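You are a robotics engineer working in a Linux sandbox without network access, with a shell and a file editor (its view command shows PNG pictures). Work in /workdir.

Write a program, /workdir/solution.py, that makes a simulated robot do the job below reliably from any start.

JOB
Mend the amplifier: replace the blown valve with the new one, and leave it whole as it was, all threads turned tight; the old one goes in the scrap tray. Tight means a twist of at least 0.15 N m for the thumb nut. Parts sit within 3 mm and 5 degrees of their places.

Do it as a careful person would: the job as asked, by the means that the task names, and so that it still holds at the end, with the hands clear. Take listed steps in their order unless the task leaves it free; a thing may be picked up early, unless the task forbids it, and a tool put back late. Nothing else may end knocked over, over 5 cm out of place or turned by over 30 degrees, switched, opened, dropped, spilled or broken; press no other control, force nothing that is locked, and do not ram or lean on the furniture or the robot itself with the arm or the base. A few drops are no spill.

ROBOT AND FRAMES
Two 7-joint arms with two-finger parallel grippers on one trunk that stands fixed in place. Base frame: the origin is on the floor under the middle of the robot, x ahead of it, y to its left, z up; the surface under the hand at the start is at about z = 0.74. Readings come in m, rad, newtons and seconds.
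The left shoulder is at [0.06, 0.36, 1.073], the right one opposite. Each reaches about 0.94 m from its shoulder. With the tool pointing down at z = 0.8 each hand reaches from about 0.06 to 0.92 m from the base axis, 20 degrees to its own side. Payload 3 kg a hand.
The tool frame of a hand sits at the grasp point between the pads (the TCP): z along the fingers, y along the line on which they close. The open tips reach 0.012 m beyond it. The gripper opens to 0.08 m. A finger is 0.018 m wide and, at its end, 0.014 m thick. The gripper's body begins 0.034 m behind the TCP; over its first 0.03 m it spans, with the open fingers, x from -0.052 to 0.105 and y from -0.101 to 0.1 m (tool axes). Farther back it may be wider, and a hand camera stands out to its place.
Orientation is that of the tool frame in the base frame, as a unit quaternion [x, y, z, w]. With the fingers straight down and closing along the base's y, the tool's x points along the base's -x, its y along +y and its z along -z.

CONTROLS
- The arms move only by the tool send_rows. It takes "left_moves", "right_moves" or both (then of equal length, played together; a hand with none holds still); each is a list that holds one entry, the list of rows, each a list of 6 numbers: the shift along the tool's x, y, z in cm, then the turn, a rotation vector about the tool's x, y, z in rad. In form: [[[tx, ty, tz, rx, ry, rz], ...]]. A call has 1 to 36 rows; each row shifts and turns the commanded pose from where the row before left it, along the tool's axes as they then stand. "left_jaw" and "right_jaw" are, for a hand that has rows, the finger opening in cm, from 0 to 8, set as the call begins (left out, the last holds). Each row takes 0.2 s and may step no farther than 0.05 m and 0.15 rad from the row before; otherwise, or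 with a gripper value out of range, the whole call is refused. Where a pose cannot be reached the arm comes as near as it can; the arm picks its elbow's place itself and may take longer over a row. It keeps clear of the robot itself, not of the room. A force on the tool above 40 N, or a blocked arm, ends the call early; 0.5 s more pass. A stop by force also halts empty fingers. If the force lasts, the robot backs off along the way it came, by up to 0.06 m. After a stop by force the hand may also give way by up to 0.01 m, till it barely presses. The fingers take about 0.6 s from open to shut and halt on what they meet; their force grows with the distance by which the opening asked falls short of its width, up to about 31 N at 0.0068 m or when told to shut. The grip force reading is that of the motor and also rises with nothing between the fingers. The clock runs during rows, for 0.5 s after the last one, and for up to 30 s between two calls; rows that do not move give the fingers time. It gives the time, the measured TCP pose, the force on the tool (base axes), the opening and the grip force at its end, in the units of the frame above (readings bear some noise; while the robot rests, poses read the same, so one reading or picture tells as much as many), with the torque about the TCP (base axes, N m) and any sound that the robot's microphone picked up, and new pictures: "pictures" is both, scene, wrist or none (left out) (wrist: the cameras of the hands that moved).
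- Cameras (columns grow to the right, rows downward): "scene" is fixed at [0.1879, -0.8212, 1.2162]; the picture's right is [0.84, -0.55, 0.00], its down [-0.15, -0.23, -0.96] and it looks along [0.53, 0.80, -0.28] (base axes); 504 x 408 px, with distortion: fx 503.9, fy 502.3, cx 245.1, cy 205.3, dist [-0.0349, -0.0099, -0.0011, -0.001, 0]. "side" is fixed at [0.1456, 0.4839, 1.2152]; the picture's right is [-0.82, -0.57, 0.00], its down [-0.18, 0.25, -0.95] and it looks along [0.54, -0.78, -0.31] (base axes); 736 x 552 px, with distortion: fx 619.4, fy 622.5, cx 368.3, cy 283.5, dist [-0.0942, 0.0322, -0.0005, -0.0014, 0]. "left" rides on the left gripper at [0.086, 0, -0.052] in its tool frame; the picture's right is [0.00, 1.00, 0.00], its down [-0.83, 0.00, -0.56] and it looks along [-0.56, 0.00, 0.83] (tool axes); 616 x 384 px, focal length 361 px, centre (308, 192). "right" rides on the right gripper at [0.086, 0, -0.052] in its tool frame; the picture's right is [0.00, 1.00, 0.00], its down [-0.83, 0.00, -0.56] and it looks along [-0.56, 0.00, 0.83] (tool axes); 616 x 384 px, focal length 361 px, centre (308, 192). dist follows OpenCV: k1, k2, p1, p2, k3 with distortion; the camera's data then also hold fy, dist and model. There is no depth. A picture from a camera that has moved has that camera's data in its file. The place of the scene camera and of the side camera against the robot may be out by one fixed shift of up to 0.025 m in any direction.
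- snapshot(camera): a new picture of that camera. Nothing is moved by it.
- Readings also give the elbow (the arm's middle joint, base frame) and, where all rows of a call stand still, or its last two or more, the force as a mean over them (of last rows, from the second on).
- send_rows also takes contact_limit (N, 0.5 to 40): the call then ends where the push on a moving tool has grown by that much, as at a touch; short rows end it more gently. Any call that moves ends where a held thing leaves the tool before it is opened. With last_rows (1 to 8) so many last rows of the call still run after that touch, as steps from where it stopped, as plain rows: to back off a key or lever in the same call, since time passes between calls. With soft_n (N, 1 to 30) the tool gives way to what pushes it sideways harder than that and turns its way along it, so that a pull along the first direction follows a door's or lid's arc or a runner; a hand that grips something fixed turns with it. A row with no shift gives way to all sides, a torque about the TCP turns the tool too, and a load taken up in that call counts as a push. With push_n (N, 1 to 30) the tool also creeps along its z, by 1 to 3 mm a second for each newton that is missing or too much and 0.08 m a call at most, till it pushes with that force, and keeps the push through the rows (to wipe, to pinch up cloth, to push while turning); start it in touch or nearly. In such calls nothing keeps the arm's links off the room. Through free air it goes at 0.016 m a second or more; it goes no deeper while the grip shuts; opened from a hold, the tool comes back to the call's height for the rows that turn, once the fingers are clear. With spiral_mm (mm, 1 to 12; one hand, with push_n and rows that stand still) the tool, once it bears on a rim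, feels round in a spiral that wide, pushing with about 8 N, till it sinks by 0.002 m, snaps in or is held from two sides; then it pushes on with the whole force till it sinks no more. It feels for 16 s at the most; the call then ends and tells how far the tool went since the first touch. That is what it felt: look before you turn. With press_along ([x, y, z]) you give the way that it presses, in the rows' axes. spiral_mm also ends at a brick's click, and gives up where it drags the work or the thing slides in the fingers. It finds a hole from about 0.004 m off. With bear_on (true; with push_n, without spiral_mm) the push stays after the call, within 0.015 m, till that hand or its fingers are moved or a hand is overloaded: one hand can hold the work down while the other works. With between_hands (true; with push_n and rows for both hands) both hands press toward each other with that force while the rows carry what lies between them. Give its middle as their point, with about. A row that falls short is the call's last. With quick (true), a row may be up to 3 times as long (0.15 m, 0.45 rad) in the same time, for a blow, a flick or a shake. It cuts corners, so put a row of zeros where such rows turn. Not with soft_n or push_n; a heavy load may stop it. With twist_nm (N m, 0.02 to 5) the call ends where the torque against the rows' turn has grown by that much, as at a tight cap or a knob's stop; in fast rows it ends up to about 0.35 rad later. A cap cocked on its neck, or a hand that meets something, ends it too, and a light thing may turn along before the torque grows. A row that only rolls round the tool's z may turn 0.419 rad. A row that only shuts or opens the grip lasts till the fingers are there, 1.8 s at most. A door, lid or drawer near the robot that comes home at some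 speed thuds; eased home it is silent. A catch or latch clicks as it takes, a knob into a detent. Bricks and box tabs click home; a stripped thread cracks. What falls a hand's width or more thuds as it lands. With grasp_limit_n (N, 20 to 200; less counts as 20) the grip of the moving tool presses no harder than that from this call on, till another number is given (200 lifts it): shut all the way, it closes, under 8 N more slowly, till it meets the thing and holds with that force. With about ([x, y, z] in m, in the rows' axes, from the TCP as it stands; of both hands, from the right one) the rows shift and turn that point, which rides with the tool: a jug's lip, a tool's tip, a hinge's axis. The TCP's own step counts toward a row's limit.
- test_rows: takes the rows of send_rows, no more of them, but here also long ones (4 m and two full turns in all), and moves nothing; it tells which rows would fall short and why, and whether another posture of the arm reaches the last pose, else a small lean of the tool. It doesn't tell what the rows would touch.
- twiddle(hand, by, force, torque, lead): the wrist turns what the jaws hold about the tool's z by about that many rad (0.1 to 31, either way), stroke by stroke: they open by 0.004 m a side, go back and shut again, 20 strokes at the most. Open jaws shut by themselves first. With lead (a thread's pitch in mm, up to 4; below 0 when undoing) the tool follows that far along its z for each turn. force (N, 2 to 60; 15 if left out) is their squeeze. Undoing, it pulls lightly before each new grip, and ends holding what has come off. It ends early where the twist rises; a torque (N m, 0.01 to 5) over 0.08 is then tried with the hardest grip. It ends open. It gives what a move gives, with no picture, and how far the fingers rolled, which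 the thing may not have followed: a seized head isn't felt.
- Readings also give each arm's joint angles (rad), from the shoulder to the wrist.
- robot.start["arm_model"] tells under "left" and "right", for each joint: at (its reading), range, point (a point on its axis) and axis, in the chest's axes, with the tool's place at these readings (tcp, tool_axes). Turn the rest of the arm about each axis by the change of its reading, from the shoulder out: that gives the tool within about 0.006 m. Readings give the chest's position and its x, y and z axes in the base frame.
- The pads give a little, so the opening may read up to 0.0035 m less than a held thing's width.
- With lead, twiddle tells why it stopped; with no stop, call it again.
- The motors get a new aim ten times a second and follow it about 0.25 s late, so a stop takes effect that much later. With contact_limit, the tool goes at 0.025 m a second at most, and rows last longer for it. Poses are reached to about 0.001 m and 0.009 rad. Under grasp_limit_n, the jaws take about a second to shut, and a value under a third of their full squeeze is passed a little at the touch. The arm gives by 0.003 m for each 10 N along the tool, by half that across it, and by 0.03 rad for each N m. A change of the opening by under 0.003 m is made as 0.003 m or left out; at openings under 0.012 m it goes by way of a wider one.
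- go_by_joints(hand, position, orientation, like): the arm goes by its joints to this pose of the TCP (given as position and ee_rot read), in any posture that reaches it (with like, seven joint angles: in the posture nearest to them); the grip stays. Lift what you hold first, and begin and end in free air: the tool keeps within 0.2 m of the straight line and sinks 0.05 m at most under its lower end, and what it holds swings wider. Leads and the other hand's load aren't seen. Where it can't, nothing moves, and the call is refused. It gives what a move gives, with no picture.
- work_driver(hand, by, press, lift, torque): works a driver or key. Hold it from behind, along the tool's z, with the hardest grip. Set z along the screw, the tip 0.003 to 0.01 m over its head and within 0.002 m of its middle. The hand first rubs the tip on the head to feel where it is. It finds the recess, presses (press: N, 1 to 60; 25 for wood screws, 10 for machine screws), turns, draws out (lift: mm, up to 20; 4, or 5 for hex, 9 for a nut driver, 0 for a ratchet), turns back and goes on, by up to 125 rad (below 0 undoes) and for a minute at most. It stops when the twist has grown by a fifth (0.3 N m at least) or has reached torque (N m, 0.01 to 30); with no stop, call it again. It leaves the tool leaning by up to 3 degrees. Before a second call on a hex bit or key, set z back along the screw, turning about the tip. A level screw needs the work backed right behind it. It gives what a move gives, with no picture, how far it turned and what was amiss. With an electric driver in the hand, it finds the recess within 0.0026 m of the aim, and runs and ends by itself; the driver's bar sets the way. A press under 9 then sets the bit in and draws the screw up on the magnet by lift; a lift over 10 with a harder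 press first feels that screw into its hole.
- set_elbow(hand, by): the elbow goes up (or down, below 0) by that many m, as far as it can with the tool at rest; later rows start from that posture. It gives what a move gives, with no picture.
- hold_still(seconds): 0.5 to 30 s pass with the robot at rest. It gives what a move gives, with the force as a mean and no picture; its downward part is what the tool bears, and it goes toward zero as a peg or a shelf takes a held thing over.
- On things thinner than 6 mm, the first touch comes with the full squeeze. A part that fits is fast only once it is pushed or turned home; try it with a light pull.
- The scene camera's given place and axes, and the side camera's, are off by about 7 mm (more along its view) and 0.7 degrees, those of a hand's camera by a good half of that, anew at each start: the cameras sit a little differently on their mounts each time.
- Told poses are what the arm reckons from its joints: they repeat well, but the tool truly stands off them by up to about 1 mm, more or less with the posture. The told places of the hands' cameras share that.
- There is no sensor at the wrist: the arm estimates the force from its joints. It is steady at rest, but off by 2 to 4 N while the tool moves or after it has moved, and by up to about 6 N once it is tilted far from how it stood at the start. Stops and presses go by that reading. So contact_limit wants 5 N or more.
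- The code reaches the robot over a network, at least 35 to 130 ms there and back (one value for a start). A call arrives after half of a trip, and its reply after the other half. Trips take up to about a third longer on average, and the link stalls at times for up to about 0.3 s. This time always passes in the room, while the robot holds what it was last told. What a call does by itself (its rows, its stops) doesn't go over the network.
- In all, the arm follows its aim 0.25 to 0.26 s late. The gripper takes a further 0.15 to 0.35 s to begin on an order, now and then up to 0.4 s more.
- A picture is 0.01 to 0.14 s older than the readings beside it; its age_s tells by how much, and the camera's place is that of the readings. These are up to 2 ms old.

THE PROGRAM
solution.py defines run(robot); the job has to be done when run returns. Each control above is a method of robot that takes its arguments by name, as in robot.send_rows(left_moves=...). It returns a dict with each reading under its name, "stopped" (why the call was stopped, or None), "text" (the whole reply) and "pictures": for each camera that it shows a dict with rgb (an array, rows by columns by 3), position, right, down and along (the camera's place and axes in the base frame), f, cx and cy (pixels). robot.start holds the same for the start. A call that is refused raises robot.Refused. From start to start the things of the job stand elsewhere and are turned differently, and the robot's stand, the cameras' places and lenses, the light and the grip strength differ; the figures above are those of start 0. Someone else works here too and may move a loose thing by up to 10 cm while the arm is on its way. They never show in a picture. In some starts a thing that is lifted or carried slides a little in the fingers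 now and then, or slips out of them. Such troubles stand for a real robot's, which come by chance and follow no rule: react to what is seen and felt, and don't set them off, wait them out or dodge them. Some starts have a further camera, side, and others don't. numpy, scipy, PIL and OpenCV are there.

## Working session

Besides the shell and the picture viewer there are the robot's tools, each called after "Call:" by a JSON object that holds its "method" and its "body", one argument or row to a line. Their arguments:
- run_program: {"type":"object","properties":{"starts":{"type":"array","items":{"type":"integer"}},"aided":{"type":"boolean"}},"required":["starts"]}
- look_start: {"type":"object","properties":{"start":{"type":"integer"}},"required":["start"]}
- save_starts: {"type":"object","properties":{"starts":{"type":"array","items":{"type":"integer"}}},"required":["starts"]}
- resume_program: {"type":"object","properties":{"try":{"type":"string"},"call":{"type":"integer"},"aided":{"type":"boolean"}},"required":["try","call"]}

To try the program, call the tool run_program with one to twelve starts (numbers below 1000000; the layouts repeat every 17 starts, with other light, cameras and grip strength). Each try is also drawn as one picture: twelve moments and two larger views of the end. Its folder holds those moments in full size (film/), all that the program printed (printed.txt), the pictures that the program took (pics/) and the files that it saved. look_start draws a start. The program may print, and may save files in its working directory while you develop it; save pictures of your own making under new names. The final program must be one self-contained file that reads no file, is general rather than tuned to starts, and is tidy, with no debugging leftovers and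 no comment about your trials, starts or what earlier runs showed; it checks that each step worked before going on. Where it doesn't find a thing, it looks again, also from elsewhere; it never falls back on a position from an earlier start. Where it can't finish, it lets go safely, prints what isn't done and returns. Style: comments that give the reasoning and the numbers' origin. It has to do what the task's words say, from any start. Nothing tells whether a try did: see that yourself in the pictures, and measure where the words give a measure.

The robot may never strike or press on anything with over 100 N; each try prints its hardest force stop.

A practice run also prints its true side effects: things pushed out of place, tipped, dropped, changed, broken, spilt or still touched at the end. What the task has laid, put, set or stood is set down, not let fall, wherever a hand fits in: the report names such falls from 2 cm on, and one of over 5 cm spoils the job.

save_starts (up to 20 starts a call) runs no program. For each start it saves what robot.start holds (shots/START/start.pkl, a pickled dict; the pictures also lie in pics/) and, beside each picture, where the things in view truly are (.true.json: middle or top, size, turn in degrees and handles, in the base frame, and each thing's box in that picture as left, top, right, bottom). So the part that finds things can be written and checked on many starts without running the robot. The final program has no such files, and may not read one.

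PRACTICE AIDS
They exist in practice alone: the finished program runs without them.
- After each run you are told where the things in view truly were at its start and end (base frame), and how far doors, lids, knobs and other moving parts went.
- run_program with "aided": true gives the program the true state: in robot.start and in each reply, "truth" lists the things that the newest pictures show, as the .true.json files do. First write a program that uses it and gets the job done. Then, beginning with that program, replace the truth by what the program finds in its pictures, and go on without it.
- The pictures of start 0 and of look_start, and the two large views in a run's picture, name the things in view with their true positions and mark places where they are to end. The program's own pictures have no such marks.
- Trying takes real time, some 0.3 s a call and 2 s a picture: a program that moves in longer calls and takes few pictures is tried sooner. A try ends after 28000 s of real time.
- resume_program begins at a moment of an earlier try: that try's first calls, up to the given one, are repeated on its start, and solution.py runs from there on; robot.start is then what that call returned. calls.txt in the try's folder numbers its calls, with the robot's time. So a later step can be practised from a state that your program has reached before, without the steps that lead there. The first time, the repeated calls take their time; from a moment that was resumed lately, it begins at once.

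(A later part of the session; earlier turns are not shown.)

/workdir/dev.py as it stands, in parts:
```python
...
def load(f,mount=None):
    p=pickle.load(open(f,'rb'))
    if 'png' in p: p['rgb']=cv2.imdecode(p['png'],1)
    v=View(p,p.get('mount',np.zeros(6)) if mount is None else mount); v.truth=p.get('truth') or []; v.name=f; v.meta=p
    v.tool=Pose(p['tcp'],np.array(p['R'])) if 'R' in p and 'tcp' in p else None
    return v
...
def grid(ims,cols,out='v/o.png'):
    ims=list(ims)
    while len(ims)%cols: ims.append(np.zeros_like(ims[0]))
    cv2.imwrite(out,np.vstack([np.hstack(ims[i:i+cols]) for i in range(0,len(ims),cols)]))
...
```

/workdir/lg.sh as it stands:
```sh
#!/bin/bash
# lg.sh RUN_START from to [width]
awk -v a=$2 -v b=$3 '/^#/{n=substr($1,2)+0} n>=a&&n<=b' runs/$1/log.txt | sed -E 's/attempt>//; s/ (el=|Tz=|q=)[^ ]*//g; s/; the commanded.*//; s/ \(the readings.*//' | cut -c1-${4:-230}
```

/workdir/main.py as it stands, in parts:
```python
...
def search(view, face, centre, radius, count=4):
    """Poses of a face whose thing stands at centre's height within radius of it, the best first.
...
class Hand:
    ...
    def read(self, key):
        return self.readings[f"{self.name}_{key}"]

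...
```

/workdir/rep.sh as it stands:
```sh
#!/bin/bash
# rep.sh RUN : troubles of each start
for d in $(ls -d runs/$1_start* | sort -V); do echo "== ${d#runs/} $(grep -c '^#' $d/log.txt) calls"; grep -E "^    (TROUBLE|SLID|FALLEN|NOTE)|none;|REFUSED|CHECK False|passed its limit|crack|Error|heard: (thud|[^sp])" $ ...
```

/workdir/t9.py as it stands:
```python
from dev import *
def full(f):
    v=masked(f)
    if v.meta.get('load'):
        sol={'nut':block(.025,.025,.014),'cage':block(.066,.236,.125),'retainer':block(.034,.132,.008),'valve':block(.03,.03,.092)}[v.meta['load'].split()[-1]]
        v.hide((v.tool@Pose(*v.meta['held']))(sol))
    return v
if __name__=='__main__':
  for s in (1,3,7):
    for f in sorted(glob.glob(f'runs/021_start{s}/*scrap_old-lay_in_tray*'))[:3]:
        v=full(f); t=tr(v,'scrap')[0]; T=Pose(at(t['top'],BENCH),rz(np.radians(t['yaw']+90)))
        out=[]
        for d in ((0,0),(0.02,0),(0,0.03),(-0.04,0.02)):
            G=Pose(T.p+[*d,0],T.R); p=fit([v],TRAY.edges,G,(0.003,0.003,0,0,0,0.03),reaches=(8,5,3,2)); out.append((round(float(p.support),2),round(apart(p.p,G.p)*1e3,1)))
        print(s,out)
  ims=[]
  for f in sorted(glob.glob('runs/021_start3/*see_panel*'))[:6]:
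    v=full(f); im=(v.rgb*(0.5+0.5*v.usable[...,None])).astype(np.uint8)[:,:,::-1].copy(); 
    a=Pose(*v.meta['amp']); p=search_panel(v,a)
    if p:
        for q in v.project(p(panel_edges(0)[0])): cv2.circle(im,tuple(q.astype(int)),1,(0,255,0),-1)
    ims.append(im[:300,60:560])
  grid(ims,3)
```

```bash
cd /workdir; ./rep.sh 026 170 400 | grep -vE "REACH|SLID|NOTE" | sed -E 's/truth \[.*//; s/attempt>//' | uniq -c | awk '{k=$0; sub(/^ *[0-9]+ /,"",k); gsub(/#[0-9]+/,"",k); if(/==/){delete seen; n=0} if(!(k in seen) && n<11){print; n++} seen[k]=1}' | sed -E 's/^ +//' | cut -c1-170
```

```text
1 == 026_start1 892 calls
1     CHECK False right cage nut at [0.4804, 0.2114, 0.7671] yaw -131.4 tilt 7.6 ERR [1.4, 1.4, -7.9] yaw 93.6 truetilt 1 sup0 0.32 slid [-0.1, -0.8, 11.0] [-0.3, -7.4, -
1     CHECK False left cage nut at [0.6605, 0.2897, 0.7733] yaw -127.2 tilt 0.4 ERR [0.5, -0.3, 0.3] yaw 97.8 truetilt 0 sup0 0.90 slid [-0.3, 0.4, 3.5] [-0.1, -0.4, 0.0]
1     TROUBLE the cage slipped out of the fingers
1     FALLEN cage at [0.6566, 0.0051, 0.8645] yaw -0.0 tilt 0.0 ERR [0.6, -0.9, 0.5] yaw -0.0 truetilt 0
1     CHECK False blown valve at [0.6585, -0.0408, 0.8576] yaw 0.0 tilt 3.8 ERR [2.5, 0.2, -5.4] yaw 0.0 truetilt 0 sup0 0.65 slid [-0.1, -0.2, 5.4] [0.4, -3.7, 0.0]
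1     CHECK False new valve at [0.6569, -0.0407, 0.8645] yaw -0.1 tilt 0.5 ERR [0.9, -0.7, 0.5] yaw -0.1 truetilt 0 sup0 0.74 slid [-0.0, 0.2, 2.8] [0.1, 0.8, -0.0]
1     CHECK False right cage nut at [0.6583, -0.0947, 0.937] yaw -82.3 tilt 15.4 ERR [1.3, 1.3, -6.0] yaw -136.3 truetilt 1 sup0 0.28 slid [0.0, -0.4, 9.9] [-0.1, -15.3, 
1 == 026_start3 918 calls
2     TROUBLE there is no room for the left cage nut
1     TROUBLE there is no room for the cage
1     TROUBLE there is no room on the bench for the parts
1     CHECK False retainer at [0.6003, -0.0399, 0.7733] yaw 0.1 tilt 0.3 ERR [-0.7, -0.9, 0.3] yaw 0.1 truetilt 0 sup0 0.71 slid [0.2, -0.4, 2.2] [0.3, -0.1, 0.1]
1     CHECK False blown valve at [0.7562, -0.191, 0.8612] yaw -0.1 tilt 1.3 ERR [0.2, -0.0, -1.8] yaw -0.1 truetilt 0 sup0 0.57 slid [0.0, -0.0, 1.3] [-0.1, -1.2, -0.0]
1     SIGHT retainer's nut none; 
1 == 026_start4 957 calls
1     CHECK False cage at [0.4293, 0.2313, 0.8293] yaw -45.0 tilt 0.7 ERR [-0.7, 0.3, -0.7] yaw 0.0 truetilt 0 sup0 0.88 slid [-0.4, 0.5, 15.8] [-0.3, 0.2, -0.2]
1     CHECK False retainer at [0.521, -0.1801, 0.7696] yaw 0.1 tilt 0.1 ERR [1.0, 0.9, 0.6] yaw 0.1 truetilt 0 sup0 0.70 slid [0.0, -0.0, 4.8] [0.0, -0.2, 0.0]
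2     SIGHT new valve none; 
1     TROUBLE the mark of the new valve is not to be seen
1     TROUBLE could not pick up the new valve
1     FALLEN new valve at [0.5892, -0.2708, 0.7949] yaw -24.6 tilt 0.0 ERR [0.2, 1.2, 0.9] yaw 3.4 truetilt 0
1     FALLEN new valve at [0.5891, -0.2707, 0.7947] yaw -25.7 tilt 0.0 ERR [0.1, 1.3, 0.7] yaw 2.3 truetilt 0
1 == 026_start5 1031 calls
1 #387 t=599 l put_aside>set_down>lower contact_limit=6 p=[0.4002, 0.3206, 0.7544] F=[-0.1, -0.2, -0.9] o=0.0234 stopped in row 11 (left hand): the force on the too
1     CHECK False blown valve at [0.6551, -0.039, 0.8596] yaw 0.1 tilt 1.7 ERR [0.1, 1.0, -2.4] yaw 0.1 truetilt 0 sup0 0.51 slid [0.0, 0.1, 2.8] [-0.5, -1.6, -0.0]
1     SIGHT new valve none; 
1     CHECK False cage at [0.6576, 0.0031, 1.0108] yaw 0.4 tilt 1.2 ERR [0.6, -0.9, 0.8] yaw 0.4 truetilt 0 sup0 0.68 slid [0.1, 0.4, -0.4] [-0.3, -1.1, -0.5]
2     SIGHT right cage nut none; 
2     TROUBLE the left cage nut does not get tight
1 == 026_start8 818 calls
1 #613 REFUSED put_back>take>fetch>locate>views>watch>travel>swing go_by_joints it found no way there; nothing moved [0.537597710029906, 0.27052787272340945, 1.1112
1     TROUBLE the right hand did not get to [0.538 0.271 1.111]: out of reach
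1 #622 REFUSED put_back>take>fetch>locate>views>watch>travel>swing go_by_joints it found no way there; nothing moved [0.5765424120017724, 0.2707385113325113, 1.1693
1     TROUBLE the right hand did not get to [0.577 0.271 1.169]: out of reach
1 #627 REFUSED put_back>take>fetch>locate>views>watch>travel>swing go_by_joints it found no way there; nothing moved [0.48878888037646173, 0.39753047018599713, 1.16
1     TROUBLE the right hand did not get to [0.489 0.398 1.169]: out of reach
1 == 026_start9 1309 calls
1 #239 t=361 r put_aside>set_down>carry>travel>lower contact_limit=10 p=[0.5004, 0.2708, 1.0629] F=[0.2, 0.2, -0.9] o=0.0 heard: thud | stopped in row 5 (right hand
1     TROUBLE the cage slipped out of the fingers
1 #245 REFUSED put_aside>take>fetch>find_fallen>views>watch>travel>swing go_by_joints it found no way there; nothing moved [0.6255057065493063, 0.2034278745524927, 
1     TROUBLE the right hand did not get to [0.626 0.203 1.079]: out of reach
1     FALLEN cage at [0.5138, 0.2805, 0.8145] yaw 85.7 tilt 0.0 ERR [-0.2, 1.5, 0.5] yaw -0.3 truetilt 0
1 #257 REFUSED put_aside>take>fetch>locate>views>watch>travel>swing go_by_joints it found no way there; nothing moved [0.6111281324453339, 0.2731909566117673, 1.111
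1     TROUBLE the right hand did not get to [0.611 0.273 1.111]: out of reach
1 #266 REFUSED put_aside>take>fetch>locate>views>watch>travel>swing go_by_joints it found no way there; nothing moved [0.649964184974425, 0.2702763032432132, 1.1693
1     TROUBLE the right hand did not get to [0.65  0.27  1.169]: out of reach
1 #276 REFUSED put_aside>take>fetch>locate>views>watch>travel>swing go_by_joints it found no way there; nothing moved [0.5726663296442794, 0.40370015682261756, 1.16
1 == 026_start10 1015 calls
1     CHECK False left cage nut at [0.4188, 0.3403, 0.7737] yaw -127.0 tilt 0.3 ERR [-0.2, 0.3, 0.7] yaw 98.0 truetilt 0 sup0 0.91 slid [0.2, -0.3, 3.2] [0.0, -0.0, -0.0]
1     TROUBLE the retainer's nut does not get tight
1 #806 t=1266 r do_up>start_thread>bring_over_seat>carry>travel>move  p=[0.5075, 0.1639, 0.9734] F=[-0.7, 1.1, 1.2] o=0.0 heard: thud | stopped in row 6 (right hand
1     TROUBLE the right cage nut slipped out of the fingers
1     FALLEN right cage nut at [0.4523, 0.1983, 0.7426] yaw -58.3 tilt 0.0
3     SIGHT right cage nut none; 
1     TROUBLE could not pick up the right cage nut
1     FALLEN right cage nut at [0.4521, 0.198, 0.7431] yaw -0.0 tilt 0.0
1     FALLEN right cage nut at [0.433, 0.1279, 0.743] yaw -0.0 tilt 0.0 ERR [1.0, -0.1, -4.0] yaw 58.0 truetilt 180
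1     FALLEN right cage nut at [0.4319, 0.1218, 0.7438] yaw -0.0 tilt 0.0 ERR [-0.1, -6.2, -3.2] yaw 58.0 truetilt 180
1 == 026_start11 1080 calls
1 #73 REFUSED prepare>calibrate>sight>travel>swing go_by_joints it found no way there; nothing moved [0.5980604918013728, -0.19567253942060384, 1.0930445765660426]
1 #78 REFUSED prepare>calibrate>sight>travel>swing go_by_joints it found no way there; nothing moved [0.6158029692157648, -0.2343281989263117, 1.0930445765660426]
1     TROUBLE the left hand did not get to [ 0.616 -0.234  1.093]: out of reach
1 #91 REFUSED prepare>calibrate>sight>travel>swing go_by_joints it found no way there; nothing moved [0.6412942671237356, -0.19420288071213193, 1.0265693222380294]
1     TROUBLE the left hand did not get to [ 0.641 -0.194  1.027]: out of reach
1     CHECK False retainer's nut at [0.6578, -0.1957, 0.9112] yaw -59.4 tilt 4.4 ERR [0.8, 0.3, -8.8] yaw -164.4 truetilt 0 sup0 0.60 slid [0.0, -0.4, 9.3] [-0.3, -4.6, -
1     TROUBLE the retainer's nut does not go onto its stud
2     SIGHT right cage nut none; 
1     CHECK False right cage nut at [0.6559, -0.2967, 0.9374] yaw -39.1 tilt 4.2 ERR [-0.1, -0.7, -8.6] yaw -153.1 truetilt 0 sup0 0.56 slid [0.1, 0.1, 9.1] [-0.1, -4.1, 
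1     TROUBLE the right cage nut does not go onto its stud
1 == 026_start12 864 calls
1     CHECK False right cage nut at [0.4585, -0.0393, 0.7759] yaw -161.9 tilt 1.5 ERR [-0.5, 0.7, -1.1] yaw 94.1 truetilt 0 sup0 0.94 slid [0.0, 0.5, 2.0] [-0.1, -1.6, -0
1 == 026_start13 1020 calls
1     SIGHT new valve none; 
1     CHECK False retainer's nut at [0.7062, 0.0544, 0.9009] yaw -70.1 tilt 0.2 ERR [0.2, -0.6, -0.1] yaw -137.1 truetilt 0 sup0 0.98 slid [-0.0, 0.3, 1.5] [0.1, 0.4, 0.0
1     TROUBLE the stud has pushed the retainer's nut aside
1     TROUBLE the retainer's nut slipped out of the fingers
1     FALLEN retainer's nut at [0.7054, 0.0544, 0.9006] yaw -70.1 tilt 0.0 ERR [-0.6, -0.6, -0.4] yaw -134.1 truetilt 0
1     CHECK False retainer's nut at [0.7064, 0.0543, 0.9179] yaw -40.4 tilt 0.4 ERR [0.4, 0.3, 0.9] yaw -72.4 truetilt 0 sup0 0.95 slid [-0.3, 0.4, 2.5] [-0.1, 0.1, 0.0]
1 #755 REFUSED do_up>take>fetch>locate>views>watch>travel>swing go_by_joints it found no way there; nothing moved [0.25955149354310575, 0.40525965491702615, 1.012]
1     TROUBLE the left hand did not get to [0.26  0.405 0.976]: out of reach
1 #765 REFUSED do_up>take>fetch>locate>views>watch>travel>swing go_by_joints it found no way there; nothing moved [0.22744988883244704, 0.427310077935684, 1.0343762
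1     TROUBLE the left hand did not get to [0.227 0.427 1.034]: out of reach
1 == 026_start14 397 calls
1     TROUBLE there is no room for the cage
1     CHECK False cage at [0.4302, 0.2383, 0.8455] yaw 90.1 tilt 1.1 ERR [1.2, -0.7, -0.5] yaw 0.1 truetilt 0 sup0 0.84 slid [0.1, 0.7, 0.4] [-0.4, 0.9, -0.2]
7     TROUBLE something is in the way at [0.31  0.36  0.784]
1 #410 t=632 l let_go_safely>release>grip jaw=4.4 p=[0.3104, 0.3589, 0.9131] F=[-0.1, 0.6, 0.6] o=0.0437 heard: thud
1     TROUBLE the left hand did not get to [0.31  0.36  0.785]: out of reach
1 == 026_start15 838 calls
1     TROUBLE there is no room for the left cage nut
1     CHECK False new valve at [0.7072, 0.0089, 0.8644] yaw -0.3 tilt 2.1 ERR [1.2, -1.1, -3.6] yaw 0.7 truetilt 0 sup0 0.73 slid [-0.0, -0.0, 2.4] [0.1, -2.0, -0.0]
```

```bash
cd /workdir && cat > t15.py <<'E'
from t9 import *
import sys,re
def pics(run,pat):
    L=open(f'runs/{run}/log.txt').read().split('\n'); out=[]
    for i,l in enumerate(L):
        if re.search(pat,l):
            j=i
            while ' PIC ' not in L[j]: j-=1
            out.append((f'runs/{run}/'+L[j].split()[-1],l))
    return out
if __name__=='__main__':
  ims=[]
  for run,pat in (('026_start1','(HOLD|CHECK).*right cage nut'),('026_start11',"(HOLD|CHECK).*retainer's nut")):
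    for f,l in pics(run,pat)[:5]:
        v=load(f); print(f[-34:],re.sub(r' at .*?ERR',' ERR',l)[:110])
        im=(255*(v.rgb/255)**0.8).astype(np.uint8)[274:,238:378,::-1]; ims.append(cv2.resize(im,None,fx=2,fy=2,interpolation=cv2.INTER_CUBIC))
  grid(ims,5)
E
python t15.py
```

```text
start1/p033_right_unscrew-lift.pkl     HOLD right cage nut ERR [1.0, -0.6, 0.8] yaw 94.0 truetilt 0 sup0 0.32
p034_right_set_down-check_hold.pkl     CHECK False right cage nut ERR [1.4, 1.4, -7.9] yaw 93.6 truetilt 1 sup0 0.32 slid [-0.1, -0.8, 11.0] [-0.
6_start1/p086_right_fetch-lift.pkl     HOLD right cage nut ERR [0.8, -0.0, 0.4] yaw -135.0 truetilt 0 sup0 0.28
ght_bring_over_seat-check_hold.pkl     CHECK False right cage nut ERR [1.3, 1.3, -6.0] yaw -136.3 truetilt 1 sup0 0.28 slid [0.0, -0.4, 9.9] [-0.
_right_start_thread-check_hold.pkl     CHECK True right cage nut ERR [0.6, -1.3, -6.3] yaw -135.1 truetilt 16 sup0 0.28 slid [0.5, -0.2, 10.5] [-
tart11/p040_right_unscrew-lift.pkl     HOLD retainer's nut ERR [0.7, -0.7, 0.8] yaw 99.0 truetilt 1 sup0 0.65
p041_right_set_down-check_hold.pkl     CHECK True retainer's nut ERR [1.2, -0.0, 0.9] yaw 99.6 truetilt 1 sup0 0.65 slid [-0.0, -0.2, 0.1] [0.1, 
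_start11/p066_right_fetch-lift.pkl     HOLD retainer's nut ERR [0.3, 0.4, 0.7] yaw -165.0 truetilt 0 sup0 0.60
ght_bring_over_seat-check_hold.pkl     CHECK False retainer's nut ERR [0.8, 0.3, -8.8] yaw -164.4 truetilt 0 sup0 0.60 slid [0.0, -0.4, 9.3] [-0.
ght_bring_over_seat-check_hold.pkl     CHECK True retainer's nut ERR [0.5, -1.1, -8.3] yaw -164.8 truetilt 4 sup0 0.60 slid [0.2, -0.4, 9.0] [-0.
```

View /workdir/v/o.png

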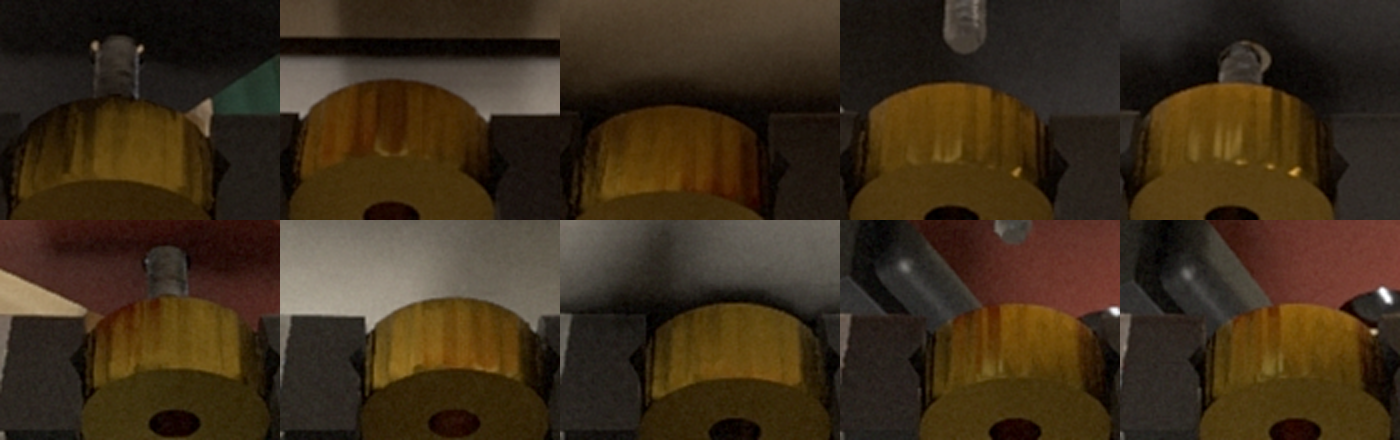

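```bash
cd /workdir && grep -h SLID runs/0*/log.txt | python -c "
import sys,re,collections
import numpy as np
R=collections.defaultdict(list)
for l in sys.stdin:
    m=re.search(r'SLID (.*?) #\d+ (\S+) z=\S+ d=(\[.*?\]) tilt (\S+)->(\S+) o=(\S+)',l)
    if not m or float(m[6])<0.005: continue
    d=eval(m[3]); k=m[1].split()[-1]; dt=float(m[5])-float(m[4])
    R[k].append((d[2],d[0],dt))
    if abs(dt)>1.5 or abs(d[0])>2.2: print(k,m[2][-32:],d,m[4],m[5])
for k,v in R.items(): print(k,len(v),sorted(round(x[0]) for x in v))
" | cut -c1-200 | tail -32
```

```text
valve let_go_safely>lay_in_tray>move [-2.4, 0.7, -0.0] -0 -3
valve let_go_safely>lay_in_tray>move [-0.1, -0.3, -0.1] -3 2
valve tempt>scrap_old>lay_in_tray>move [-1.9, 0.3, 0.8] -0 -5
valve tempt>scrap_old>lay_in_tray>move [-0.1, -0.2, -0.2] -5 4
valve tempt>scrap_old>lay_in_tray>move [-0.2, -0.5, 0.2] 4 -4
valve tempt>scrap_old>lay_in_tray>move [-0.7, 0.2, -1.1] -4 -7
valve tempt>scrap_old>lay_in_tray>move [0.1, 0.0, 0.7] -7 7
valve tempt>scrap_old>lay_in_tray>move [-0.5, -0.4, -0.7] 7 -7
valve tempt>scrap_old>lay_in_tray>move [0.4, 0.0, -0.0] -7 7
valve y>locate>views>watch>travel>move [2.5, 0.6, 1.1] 7 2
valve tempt>scrap_old>lay_in_tray>move [0.5, -0.4, 0.4] 2 -2
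valve tempt>scrap_old>lay_in_tray>move [-0.1, 0.6, -0.0] -2 3
valve let_go_safely>lay_in_tray>move [-0.5, -0.4, -0.3] 3 -2
valve let_go_safely>lay_in_tray>move [0.1, -0.4, -0.3] -2 2
valve ring_over_seat>carry>travel>move [-3.1, 0.6, 1.9] -1 4
valve y>locate>views>watch>travel>move [1.9, -0.2, 4.2] 4 2
valve let_go_safely>lay_in_tray>move [-0.5, 0.1, 0.2] 2 -2
valve let_go_safely>lay_in_tray>lower [10.3, 0.8, -1.7] -2 19
valve let_go_safely>lay_in_tray>lower [8.3, -0.9, -4.8] 19 37
nut attempt>do_up>start_thread>lower [-7.4, -1.1, 0.4] -0 8
valve empt>scrap_old>lay_in_tray>lower [-2.4, 1.4, -0.2] -0 -1
nut attempt>do_up>start_thread>lower [0.3, -0.5, -0.3] 2 -1
nut attempt>do_up>start_thread>lower [1.2, -0.3, 0.7] -0 6
nut attempt>do_up>start_thread>push [0.3, 0.8, -0.4] 6 -1
nut attempt>do_up>start_thread>lower [-0.1, 0.3, -0.2] 3 -0
valve empt>scrap_old>lay_in_tray>lower [-0.9, -0.4, 0.5] -0 -3
valve y>locate>views>watch>travel>move [-3.1, 1.8, 3.8] -0 2
valve tempt>scrap_old>lay_in_tray>move [-0.6, -0.1, -0.1] 2 -2
nut 22 [-1, 0, 0, 0, 0, 0, 0, 0, 1, 1, 2, 2, 2, 2, 2, 2, 3, 3, 3, 3, 4, 4]
retainer 7 [2, 2, 3, 5, 6, 25, 26]
cage 2 [-1, -1]
valve 31 [-5, -2, -1, -1, -1, 0, 0, 0, 0, 0, 0, 0, 0, 0, 0, 0, 0, 0, 1, 1, 1, 2, 2, 2, 2, 3, 3, 4, 4, 4, 5]
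```

```bash
cd /workdir && grep -n "passed its limit\|force on the tool pass" runs/026_start5/log.txt | head -2 | cut -c1-50; ./lg.sh 026_start5 383 389 330 | grep -v PIC; echo; grep SPOT runs/026_start14/log.txt | tail -5; awk '/TROUBLE something/{print prev2; print prev; exit} /lower/{prev2=prev; prev=$0}' runs/026_start14/log.txt | cut -c1-330;  echo; grep -A1 "torque=0.2" runs/026_start9/log.txt | sed -E 's/attempt>//; s/ (el=|F=\[[^]]*\]|q=|by=|force=|torque=|lead=|g=|o=)[^ ]*//g' | paste - - - | cut -c1-210 | head -22
```

```text
404:#387 t=599 l attempt>put_aside>set_down>lower 
#383 t=594 l put_aside>set_down>carry>travel>lower contact_limit=10 p=[0.4005, 0.3209, 0.7847] yaw=-1.052 q7=-1.13 F=[-0.3, 1.6, -1.7] o=0.0234 g=38.6 
#384 t=595 l put_aside>set_down>carry>travel>move  p=[0.4005, 0.3209, 0.7847] yaw=-1.049 q7=-1.13 F=[-0.2, 1.5, -1.7] o=0.0234 g=38.0 
    CHECK True retainer's nut at [0.4005, 0.321, 0.7786] yaw -122.1 tilt 0.5 ERR [-0.5, 1.0, 1.6] yaw 100.9 truetilt 0 sup0 0.98 slid [-0.0, 0.4, -0.5] [0.0, 0.4, -0.0]
#386 t=596 l put_aside>set_down>move  p=[0.4004, 0.3203, 0.7722] yaw=-1.050 q7=-1.19 F=[-1.0, 1.1, -0.5] o=0.0234 g=38.1 
#387 t=599 l put_aside>set_down>lower contact_limit=6 p=[0.4002, 0.3206, 0.7544] yaw=-1.050 q7=-1.20 F=[-0.1, -0.2, -0.9] o=0.0234 g=37.9 stopped in row 11 (left hand): the force on the tool passed its limit at 40 N
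#388 t=600 l put_aside>set_down>release>grip jaw=4.4 p=[0.4001, 0.3206, 0.7543] yaw=-1.050 q7=-1.20 F=[-0.3, -0.2, -0.3] o=0.0437 g=0.0 

    SPOT retainer's nut [0.31, 0.36, 0.74] -0.0
    SPOT retainer [0.5, -0.14, 0.74] -0.0
    SPOT right cage nut [0.48, -0.25, 0.74] -0.0
    SPOT left cage nut [0.66, 0.19, 0.74] -0.0
    SPOT retainer's nut [0.43, 0.23, 0.74] -0.0
#312 t=454 l attempt>put_aside>take>unscrew>straddle>lower contact_limit=8 p=[0.6562, -0.0945, 0.9025] yaw=-1.439 q7=-0.78 q=0.6,0.8,0.0,1.3,-0.0,1.1 el=1.23 F=[0.1, -0.1, 1.1] Tz=0.12 o=0.044 g=0.0 
#375 t=553 l attempt>put_aside>set_down>carry>travel>lower contact_limit=10 p=[0.3095, 0.3598, 0.949] yaw=-0.518 q7=0.26 q=0.9,-1.4,-1.1,3.0,-1.1,1.4 el=1.16 F=[0.5, -0.8, 0.5] Tz=-0.05 o=0.0237 g=35.0 

#759 t=1100 r do_up p=[0.755, -0.1947, 0.9016] yaw=-0.969 q7=1.11 Tz=-0.28 fingers rolled: 2.007 | strokes: 3	    NUT [0.755, -0.195, 0.895] 17.0 0	--
#768 t=1122 r do_up p=[0.7552, -0.195, 0.9016] yaw=-0.984 q7=1.14 Tz=-0.19 fingers rolled: 2.007 | strokes: 2	    NUT [0.755, -0.195, 0.895] 15.0 0	--
#777 t=1146 r do_up p=[0.7549, -0.196, 0.9022] yaw=1.008 q7=-0.70 Tz=-0.15 fingers rolled: 0.017 | strokes: 2 | stopped: the twist at the wrist rose to the torque asked for	    NUT [0.755, -0.195, 0.895] 15.0 0
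#943 t=1378 r do_up p=[0.755, -0.2967, 0.9293] yaw=0.819 q7=-0.72 Tz=-0.32 fingers rolled: 0.017 | strokes: 2 | stopped: the twist at the wrist rose to the torque asked for	    NUT [0.755, -0.296, 0.922] 3.0 0	
#1116 t=1639 r do_up p=[0.7553, -0.0947, 0.9289] yaw=-0.860 q7=1.15 Tz=-0.13 fingers rolled: 2.007 | strokes: 2	    NUT [0.755, -0.095, 0.922] 155.0 180	--
#1125 t=1659 r do_up p=[0.7556, -0.0946, 0.9286] yaw=-0.851 q7=1.16 Tz=-0.14 fingers rolled: 2.007 | strokes: 2	    NUT [0.756, -0.095, 0.922] 131.0 180	--
#1134 t=1680 r do_up p=[0.7553, -0.0946, 0.9292] yaw=-0.854 q7=1.17 Tz=-0.19 fingers rolled: 2.007 | strokes: 2	    NUT [0.755, -0.095, 0.922] 104.0 180	--
#1143 t=1700 r do_up p=[0.7549, -0.0944, 0.9285] yaw=-0.856 q7=1.17 Tz=-0.07 fingers rolled: 2.007 | strokes: 2	    NUT [0.755, -0.095, 0.922] 79.0 180	--
#1152 t=1720 r do_up p=[0.7548, -0.0948, 0.9288] yaw=-0.847 q7=1.16 Tz=-0.2 fingers rolled: 2.007 | strokes: 2	    NUT [0.755, -0.095, 0.922] 56.0 180	--
#1179 t=1761 r do_up p=[0.7552, -0.0946, 0.9291] yaw=-0.849 q7=1.14 Tz=-0.19 fingers rolled: 2.007 | strokes: 2	    NUT [0.755, -0.095, 0.922] 31.0 180	--
#1188 t=1781 r do_up p=[0.7554, -0.0946, 0.9287] yaw=-0.851 q7=1.14 Tz=-0.18 fingers rolled: 2.007 | strokes: 2	    NUT [0.756, -0.095, 0.922] 6.0 180	--
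#1197 t=1801 r do_up p=[0.7552, -0.0945, 0.9288] yaw=-0.858 q7=1.16 Tz=-0.25 fingers rolled: 2.007 | strokes: 2	    NUT [0.755, -0.095, 0.922] -19.0 180	--
#1206 t=1821 r do_up p=[0.755, -0.0946, 0.9283] yaw=-0.854 q7=1.17 Tz=-0.21 fingers rolled: 2.007 | strokes: 2	    NUT [0.755, -0.095, 0.922] -42.0 180	--
#1215 t=1841 r do_up p=[0.7546, -0.0945, 0.9289] yaw=-0.856 q7=1.17 Tz=-0.18 fingers rolled: 2.007 | strokes: 2	    NUT [0.755, -0.095, 0.922] -66.0 180	--
#1242 t=1882 r do_up p=[0.7557, -0.095, 0.9289] yaw=-0.856 q7=1.14 Tz=-0.2 fingers rolled: 2.007 | strokes: 2	    NUT [0.755, -0.095, 0.922] -92.0 180	--
#1251 t=1902 r do_up p=[0.7549, -0.0943, 0.9292] yaw=-0.851 q7=1.16 Tz=-0.19 fingers rolled: 2.007 | strokes: 2	    NUT [0.755, -0.095, 0.922] -114.0 180	--
#1260 t=1922 r do_up p=[0.7554, -0.094, 0.9292] yaw=-0.854 q7=1.16 Tz=-0.16 fingers rolled: 2.007 | strokes: 2	    NUT [0.756, -0.095, 0.922] -137.0 180	--
#1269 t=1943 r do_up p=[0.7548, -0.0943, 0.9286] yaw=-0.856 q7=1.17 Tz=-0.17 fingers rolled: 2.007 | strokes: 2	    NUT [0.755, -0.095, 0.922] -163.0 180	--
#1278 t=1963 r do_up p=[0.7556, -0.0946, 0.9289] yaw=-0.856 q7=1.17 Tz=-0.17 fingers rolled: 2.007 | strokes: 2	    NUT [0.756, -0.095, 0.922] 175.0 180	--
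#1308 t=2006 r do_up p=[0.7551, -0.0945, 0.9291] yaw=-0.858 q7=1.14 Tz=-0.14 fingers rolled: 2.007 | strokes: 2	    NUT [0.755, -0.095, 0.922] 150.0 180	--
#1317 t=2026 r do_up p=[0.7554, -0.0939, 0.9289] yaw=-0.848 q7=1.16 Tz=-0.2 fingers rolled: 2.007 | strokes: 2	    NUT [0.756, -0.094, 0.922] 125.0 180	--
#1326 t=2046 r do_up p=[0.7551, -0.0948, 0.9291] yaw=-0.856 q7=1.17 Tz=-0.27 fingers rolled: 2.007 | strokes: 2	    NUT [0.755, -0.095, 0.922] 98.0 180	--
```

```bash
cd /workdir && for d in $(ls -d runs/026_* | sort -V); do echo -n "${d#runs/026_} g=$(grep 'do_up>regrip>grip jaw=0' $d/log.txt | sed -E 's/.* g=([0-9.]*).*/\1/' | sort -n | awk '{a[NR]=$1}END{print a[int(NR/2)]}') : "; grep "torque=0.2" $d/log.txt | sed -E 's/.* ([lr]) attempt.*rolled: ([0-9.]*) . strokes: ([0-9]*).*/\1\2/' | cut -c1-4 | head -24 | tr '\n' ' '; echo; done; grep -nE "TROUBLE|FALLEN|SLID|CHECK.*nut|HOLD.*nut|SIGHT.*left cage" runs/026_start9/log.txt | grep -v "out of reach" | tail -n +8 | head -30 | cut -c1-190
```

```text
start1 g=34.9 : l0.8 r0.0 l2.0 l0.4 
start3 g=39.1 : r0.0 r1.0 r2.0 r2.0 r2.0 r1.0 
start4 g= : 
start5 g=38.0 : l0.3 r1.0 l2.0 l2.0 l2.0 l2.0 l2.0 l2.0 l2.0 l2.0 l2.0 l2.0 l2.0 l1.0 
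start8 g=33.2 : r2.0 r0.3 r0.0 r1.7 
start9 g=44.1 : r2.0 r2.0 r0.0 r0.0 r2.0 r2.0 r2.0 r2.0 r2.0 r2.0 r2.0 r2.0 r2.0 r2.0 r2.0 r2.0 r2.0 r2.0 r2.0 r2.0 r2.0 r2.0 r2.0 r2.0 
start10 g=45.0 : l2.0 l2.0 l2.0 l2.0 l2.0 l1.0 
start11 g=38.0 : r2.0 r0.3 r0.0 r2.0 r2.0 r2.0 r1.0 
start12 g=37.0 : l0.8 r0.3 l0.3 
start13 g=35.9 : l0.3 l2.0 l2.0 l2.0 l2.0 l2.0 r2.0 r1.0 l2.0 l2.0 l2.0 l2.0 l0.0 
start14 g= : 
start15 g=45.0 : l0.0 r0.0 l0.0 
256:    TROUBLE the cage slipped out of the fingers
275:    FALLEN cage at [0.5138, 0.2805, 0.8145] yaw 85.7 tilt 0.0 ERR [-0.2, 1.5, 0.5] yaw -0.3 truetilt 0
400:    HOLD retainer's nut at [0.7556, -0.1961, 0.9064] yaw 0.0 tilt 0.0 ERR [-1.4, -1.1, 0.4] yaw 93.0 truetilt 0 sup0 0.90
407:    SLID retainer's nut #383 pt>put_aside>set_down>carry>travel>lower z=0.945 d=[23.7, 25.5, 187.7] tilt -0->171 o=0.0
408:    TROUBLE the retainer's nut slipped out of the fingers
421:    FALLEN retainer's nut at [0.4789, 0.0749, 0.7434] yaw -84.6 tilt 0.0
447:    HOLD retainer's nut at [0.4778, 0.0751, 0.7436] yaw 0.0 tilt 0.0 ERR [-0.2, 0.1, -3.4] yaw 83.0 truetilt 179 sup0 0.56
455:    CHECK True retainer's nut at [0.4898, 0.1109, 0.7773] yaw -0.0 tilt 0.7 ERR [-0.2, -0.1, -3.7] yaw 83.0 truetilt 179 sup0 0.56 slid [-0.0, 0.1, 0.1] [0.1, -0.7, -0.0]
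671:    TROUBLE could not pick up the retainer's nut
695:    FALLEN retainer's nut at [0.5603, 0.1487, 0.747] yaw -0.0 tilt 0.0 ERR [-0.7, -1.3, 0.0] yaw -144.0 truetilt 0
712:    HOLD retainer's nut at [0.5603, 0.1497, 0.7475] yaw 0.0 tilt 0.0 ERR [-0.7, -0.3, 0.5] yaw -143.0 truetilt 0 sup0 1.00
717:    SLID retainer's nut #692 thread>bring_over_seat>carry>travel>move z=0.976 d=[0.3, 1.2, 4.2] tilt -0->-1 o=0.0234
721:    CHECK False retainer's nut at [0.7551, -0.1963, 0.9164] yaw -1.7 tilt 0.3 ERR [0.1, -1.3, 0.4] yaw -135.7 truetilt 0 sup0 1.00 slid [0.0, -0.2, 4.1] [0.2, 0.3, -0.0]
728:    CHECK True retainer's nut at [0.7557, -0.1951, 0.9005] yaw -1.7 tilt 0.5 ERR [0.7, -0.1, -0.5] yaw -136.7 truetilt 0 sup0 1.00 slid [0.1, -0.1, 5.1] [0.3, -0.3, -0.0]
910:    HOLD right cage nut at [0.5597, -0.3203, 0.7471] yaw -0.0 tilt 0.0 ERR [-0.3, -0.3, 0.1] yaw -166.0 truetilt 0 sup0 0.89
918:    CHECK True right cage nut at [0.7561, -0.297, 0.9459] yaw -39.5 tilt 0.1 ERR [1.1, -1.0, -0.1] yaw -165.5 truetilt 0 sup0 0.89 slid [0.0, -0.6, 0.3] [-0.1, -0.2, 0.0]
925:    CHECK True right cage nut at [0.7559, -0.2966, 0.9277] yaw -39.5 tilt 0.5 ERR [0.9, -0.6, -0.3] yaw -165.5 truetilt 0 sup0 0.89 slid [0.0, -0.4, 0.4] [0.0, -0.5, 0.0]
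1000:    SIGHT left cage nut none; truth [([0.49, 0.111, 0.747], 180), ([0.755, -0.195, 0.895], 0), ([0.755, -0.296, 0.922], 0)]
1005:    SIGHT left cage nut at [0.492, 0.1034, 0.747] yaw -0.0 tilt 0.0 ERR [2.0, -7.6, 0.0] yaw 83.0 truetilt 180
1011:    SIGHT left cage nut none; truth [([0.49, 0.111, 0.747], 180), ([0.755, -0.195, 0.895], 0), ([0.755, -0.296, 0.922], 0)]
1016:    SIGHT left cage nut at [0.4901, 0.1066, 0.747] yaw -0.0 tilt 0.0 ERR [0.1, -4.4, 0.0] yaw 83.0 truetilt 180
1023:    SIGHT left cage nut none; truth [([0.49, 0.111, 0.747], 180), ([0.755, -0.195, 0.895], 0), ([0.755, -0.296, 0.922], 0)]
1028:    SIGHT left cage nut at [0.49, 0.1067, 0.747] yaw -0.0 tilt 0.0 ERR [0.0, -4.3, 0.0] yaw 83.0 truetilt 180
1035:    SIGHT left cage nut none; truth [([0.49, 0.111, 0.747], 180), ([0.755, -0.195, 0.895], 0), ([0.755, -0.296, 0.922], 0)]
1036:    TROUBLE could not pick up the left cage nut
1060:    FALLEN left cage nut at [0.4899, 0.109, 0.7427] yaw -0.0 tilt 0.0 ERR [-0.1, -2.0, -4.3] yaw 83.0 truetilt 180
1065:    SIGHT left cage nut at [0.4902, 0.11, 0.7427] yaw -0.0 tilt 0.0 ERR [0.2, -1.0, -4.3] yaw 83.0 truetilt 180
1072:    SIGHT left cage nut at [0.4899, 0.1104, 0.7427] yaw -0.0 tilt 0.0 ERR [-0.1, -0.6, -4.3] yaw 83.0 truetilt 180
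1090:    HOLD left cage nut at [0.4897, 0.1104, 0.7439] yaw -0.0 tilt 0.0 ERR [-0.3, -0.6, -3.1] yaw 83.0 truetilt 180 sup0 0.54
1098:    CHECK True left cage nut at [0.756, -0.095, 0.9466] yaw -83.9 tilt 0.6 ERR [0.0, 0.0, -3.4] yaw 83.1 truetilt 180 sup0 0.54 slid [0.0, -0.4, 0.9] [-0.1, -0.6, 0.0]
```

```bash
cd /workdir && for s in 5 10 13 3; do echo "start $s"; grep -B1 "NUT" runs/026_start$s/log.txt | grep -v '^--' | paste - - | sed -E 's/^#([0-9]+) t=[0-9]+ ([lr]) attempt>do_up(>start_thread)?(>stroke)? .*Tz=([-0-9.]*) o=([0-9.]*) g=([0-9.]*) ?(fingers rolled: ([0-9.]{3}))?.*NUT \[[0-9.]*, [-0-9.]*, 0\.([0-9]*)\] ([-0-9]*).*/\2\3\4|\5|\9/; s/>start_thread>stroke/ S/; s/>stroke//' > /dev/null; python - <<E
import re
L=open('runs/026_start$s/log.txt').read().split('\n'); out=[]
for i,l in enumerate(L):
    if l.startswith('    NUT'):
        p=L[i-1]; yaw=l.split(']')[1].split()[0][:-2]; tz=re.search(r'Tz=(\S+)',p)[1]; r=re.search(r'rolled: (...)',p)
        out.append(('\n ' if 'start_thread' in p else '')+(f'[T{r[1]} {yaw}]' if r else f'{yaw}({tz})'))
print(' '.join(out)[:1500])
E
done
```

```text
start 5

 29(0.3) 119(0.14) -151(0.18) -61(0.11) 29(0.15) 120(0.1) -150(0.02) -59(0.35) -79(0.25) -80(-0.02) [T0.3 -80] 
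 0(-0.03) 90(0.05) 180(-0.06) -90(0.01) -1(0.03) 89(0.08) 179(-0.04) -67(0.23) -71(0.05) -72(0.08) [T1.0 -72] 
 66(0.2) 156(0.07) -113(0.14) -23(0.03) 67(-0.09) 158(0.05) -112(0.2) -20(0.11) -45(0.17) -45(0.16) [T2.0 -45] -46(0.41) [T2.0 -46] -47(0.38) [T2.0 -47] -48(0.15) [T2.0 -48] -49(0.5) [T2.0 -49] -49(0.01) [T2.0 -49] -50(0.32) [T2.0 -50] -50(0.22) [T2.0 -50] -51(0.28) [T2.0 -51] -52(0.08) [T2.0 -52] -52(0.16) [T2.0 -52] -53(-0.04) [T1.0 -53]
start 10

 -177(-0.02) -86(-0.01) 4(-0.04) 93(0.24) -176(0.0) -86(0.07) 3(0.05) 94(-0.15) 67(0.33) 66(0.32) [T2.0 66] 65(-0.19) [T2.0 65] 64(-0.04) [T2.0 64] 63(0.01) [T2.0 63] 62(0.06) [T2.0 62] 62(0.2) [T1.0 62]
start 13

 39(0.02) 129(0.05) -141(0.01) -52(0.03) 38(0.08) 127(0.05) -143(-0.14) -53(0.23) -74(0.28) -74(0.41) [T0.3 -74] 
 58(-0.06) 148(-0.03) -122(0.01) -32(-0.04) 58(0.03) 148(-0.13) -121(0.07) -31(0.1) -57(0.37) -58(0.33) [T2.0 -58] -59(0.07) [T2.0 -59] -59(-0.04) [T2.0 -60] -60(0.04) [T2.0 -60] -61(0.14) [T2.0 -61] -62(0.06) [T2.0 -62] -63(0.04) [T1.0 -63] 
 103(-0.06) -166(-0.17) -75(-0.02) 19(0.04) 110(-0.07) -159(-0.02) -69(-0.1) 22(0.14) -12(0.04) -13(0.09) [T2.0 -13] -13(-0.1) [T2.0 -14] -14(0.15) [T2.0 -14] -15(0.14) [T2.0 -15] -16(-0.23) [T0.0 -16]
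start 3

 62(0.11) 152(0.11) -119(0.13) -29(0.18) 61(0.13) 150(0.11) -120(0.16) -30(0.31) -57(0.59) -59(0.66) [T0.0 -59] 
 91(0.2) -178(0.06) -87(0.25) 3(0.13) 95(0.12) -174(-0.06) -84(0.11) 36(0.25) 35(0.05) 33(0.26) [T1.0 33] 
 57(-0.03) 149(0.23) -120(0.12) -29(-0.08) 62(-0.08) 153(-0.01) -117(0.2) -26(0.13) -59(0.23) -60(0.16) [T2.0 -60] -61(0.2) [T2.0 -62] -63(0.11) [T2.0 -63] -64(0.28) [T1.0 -64]
```

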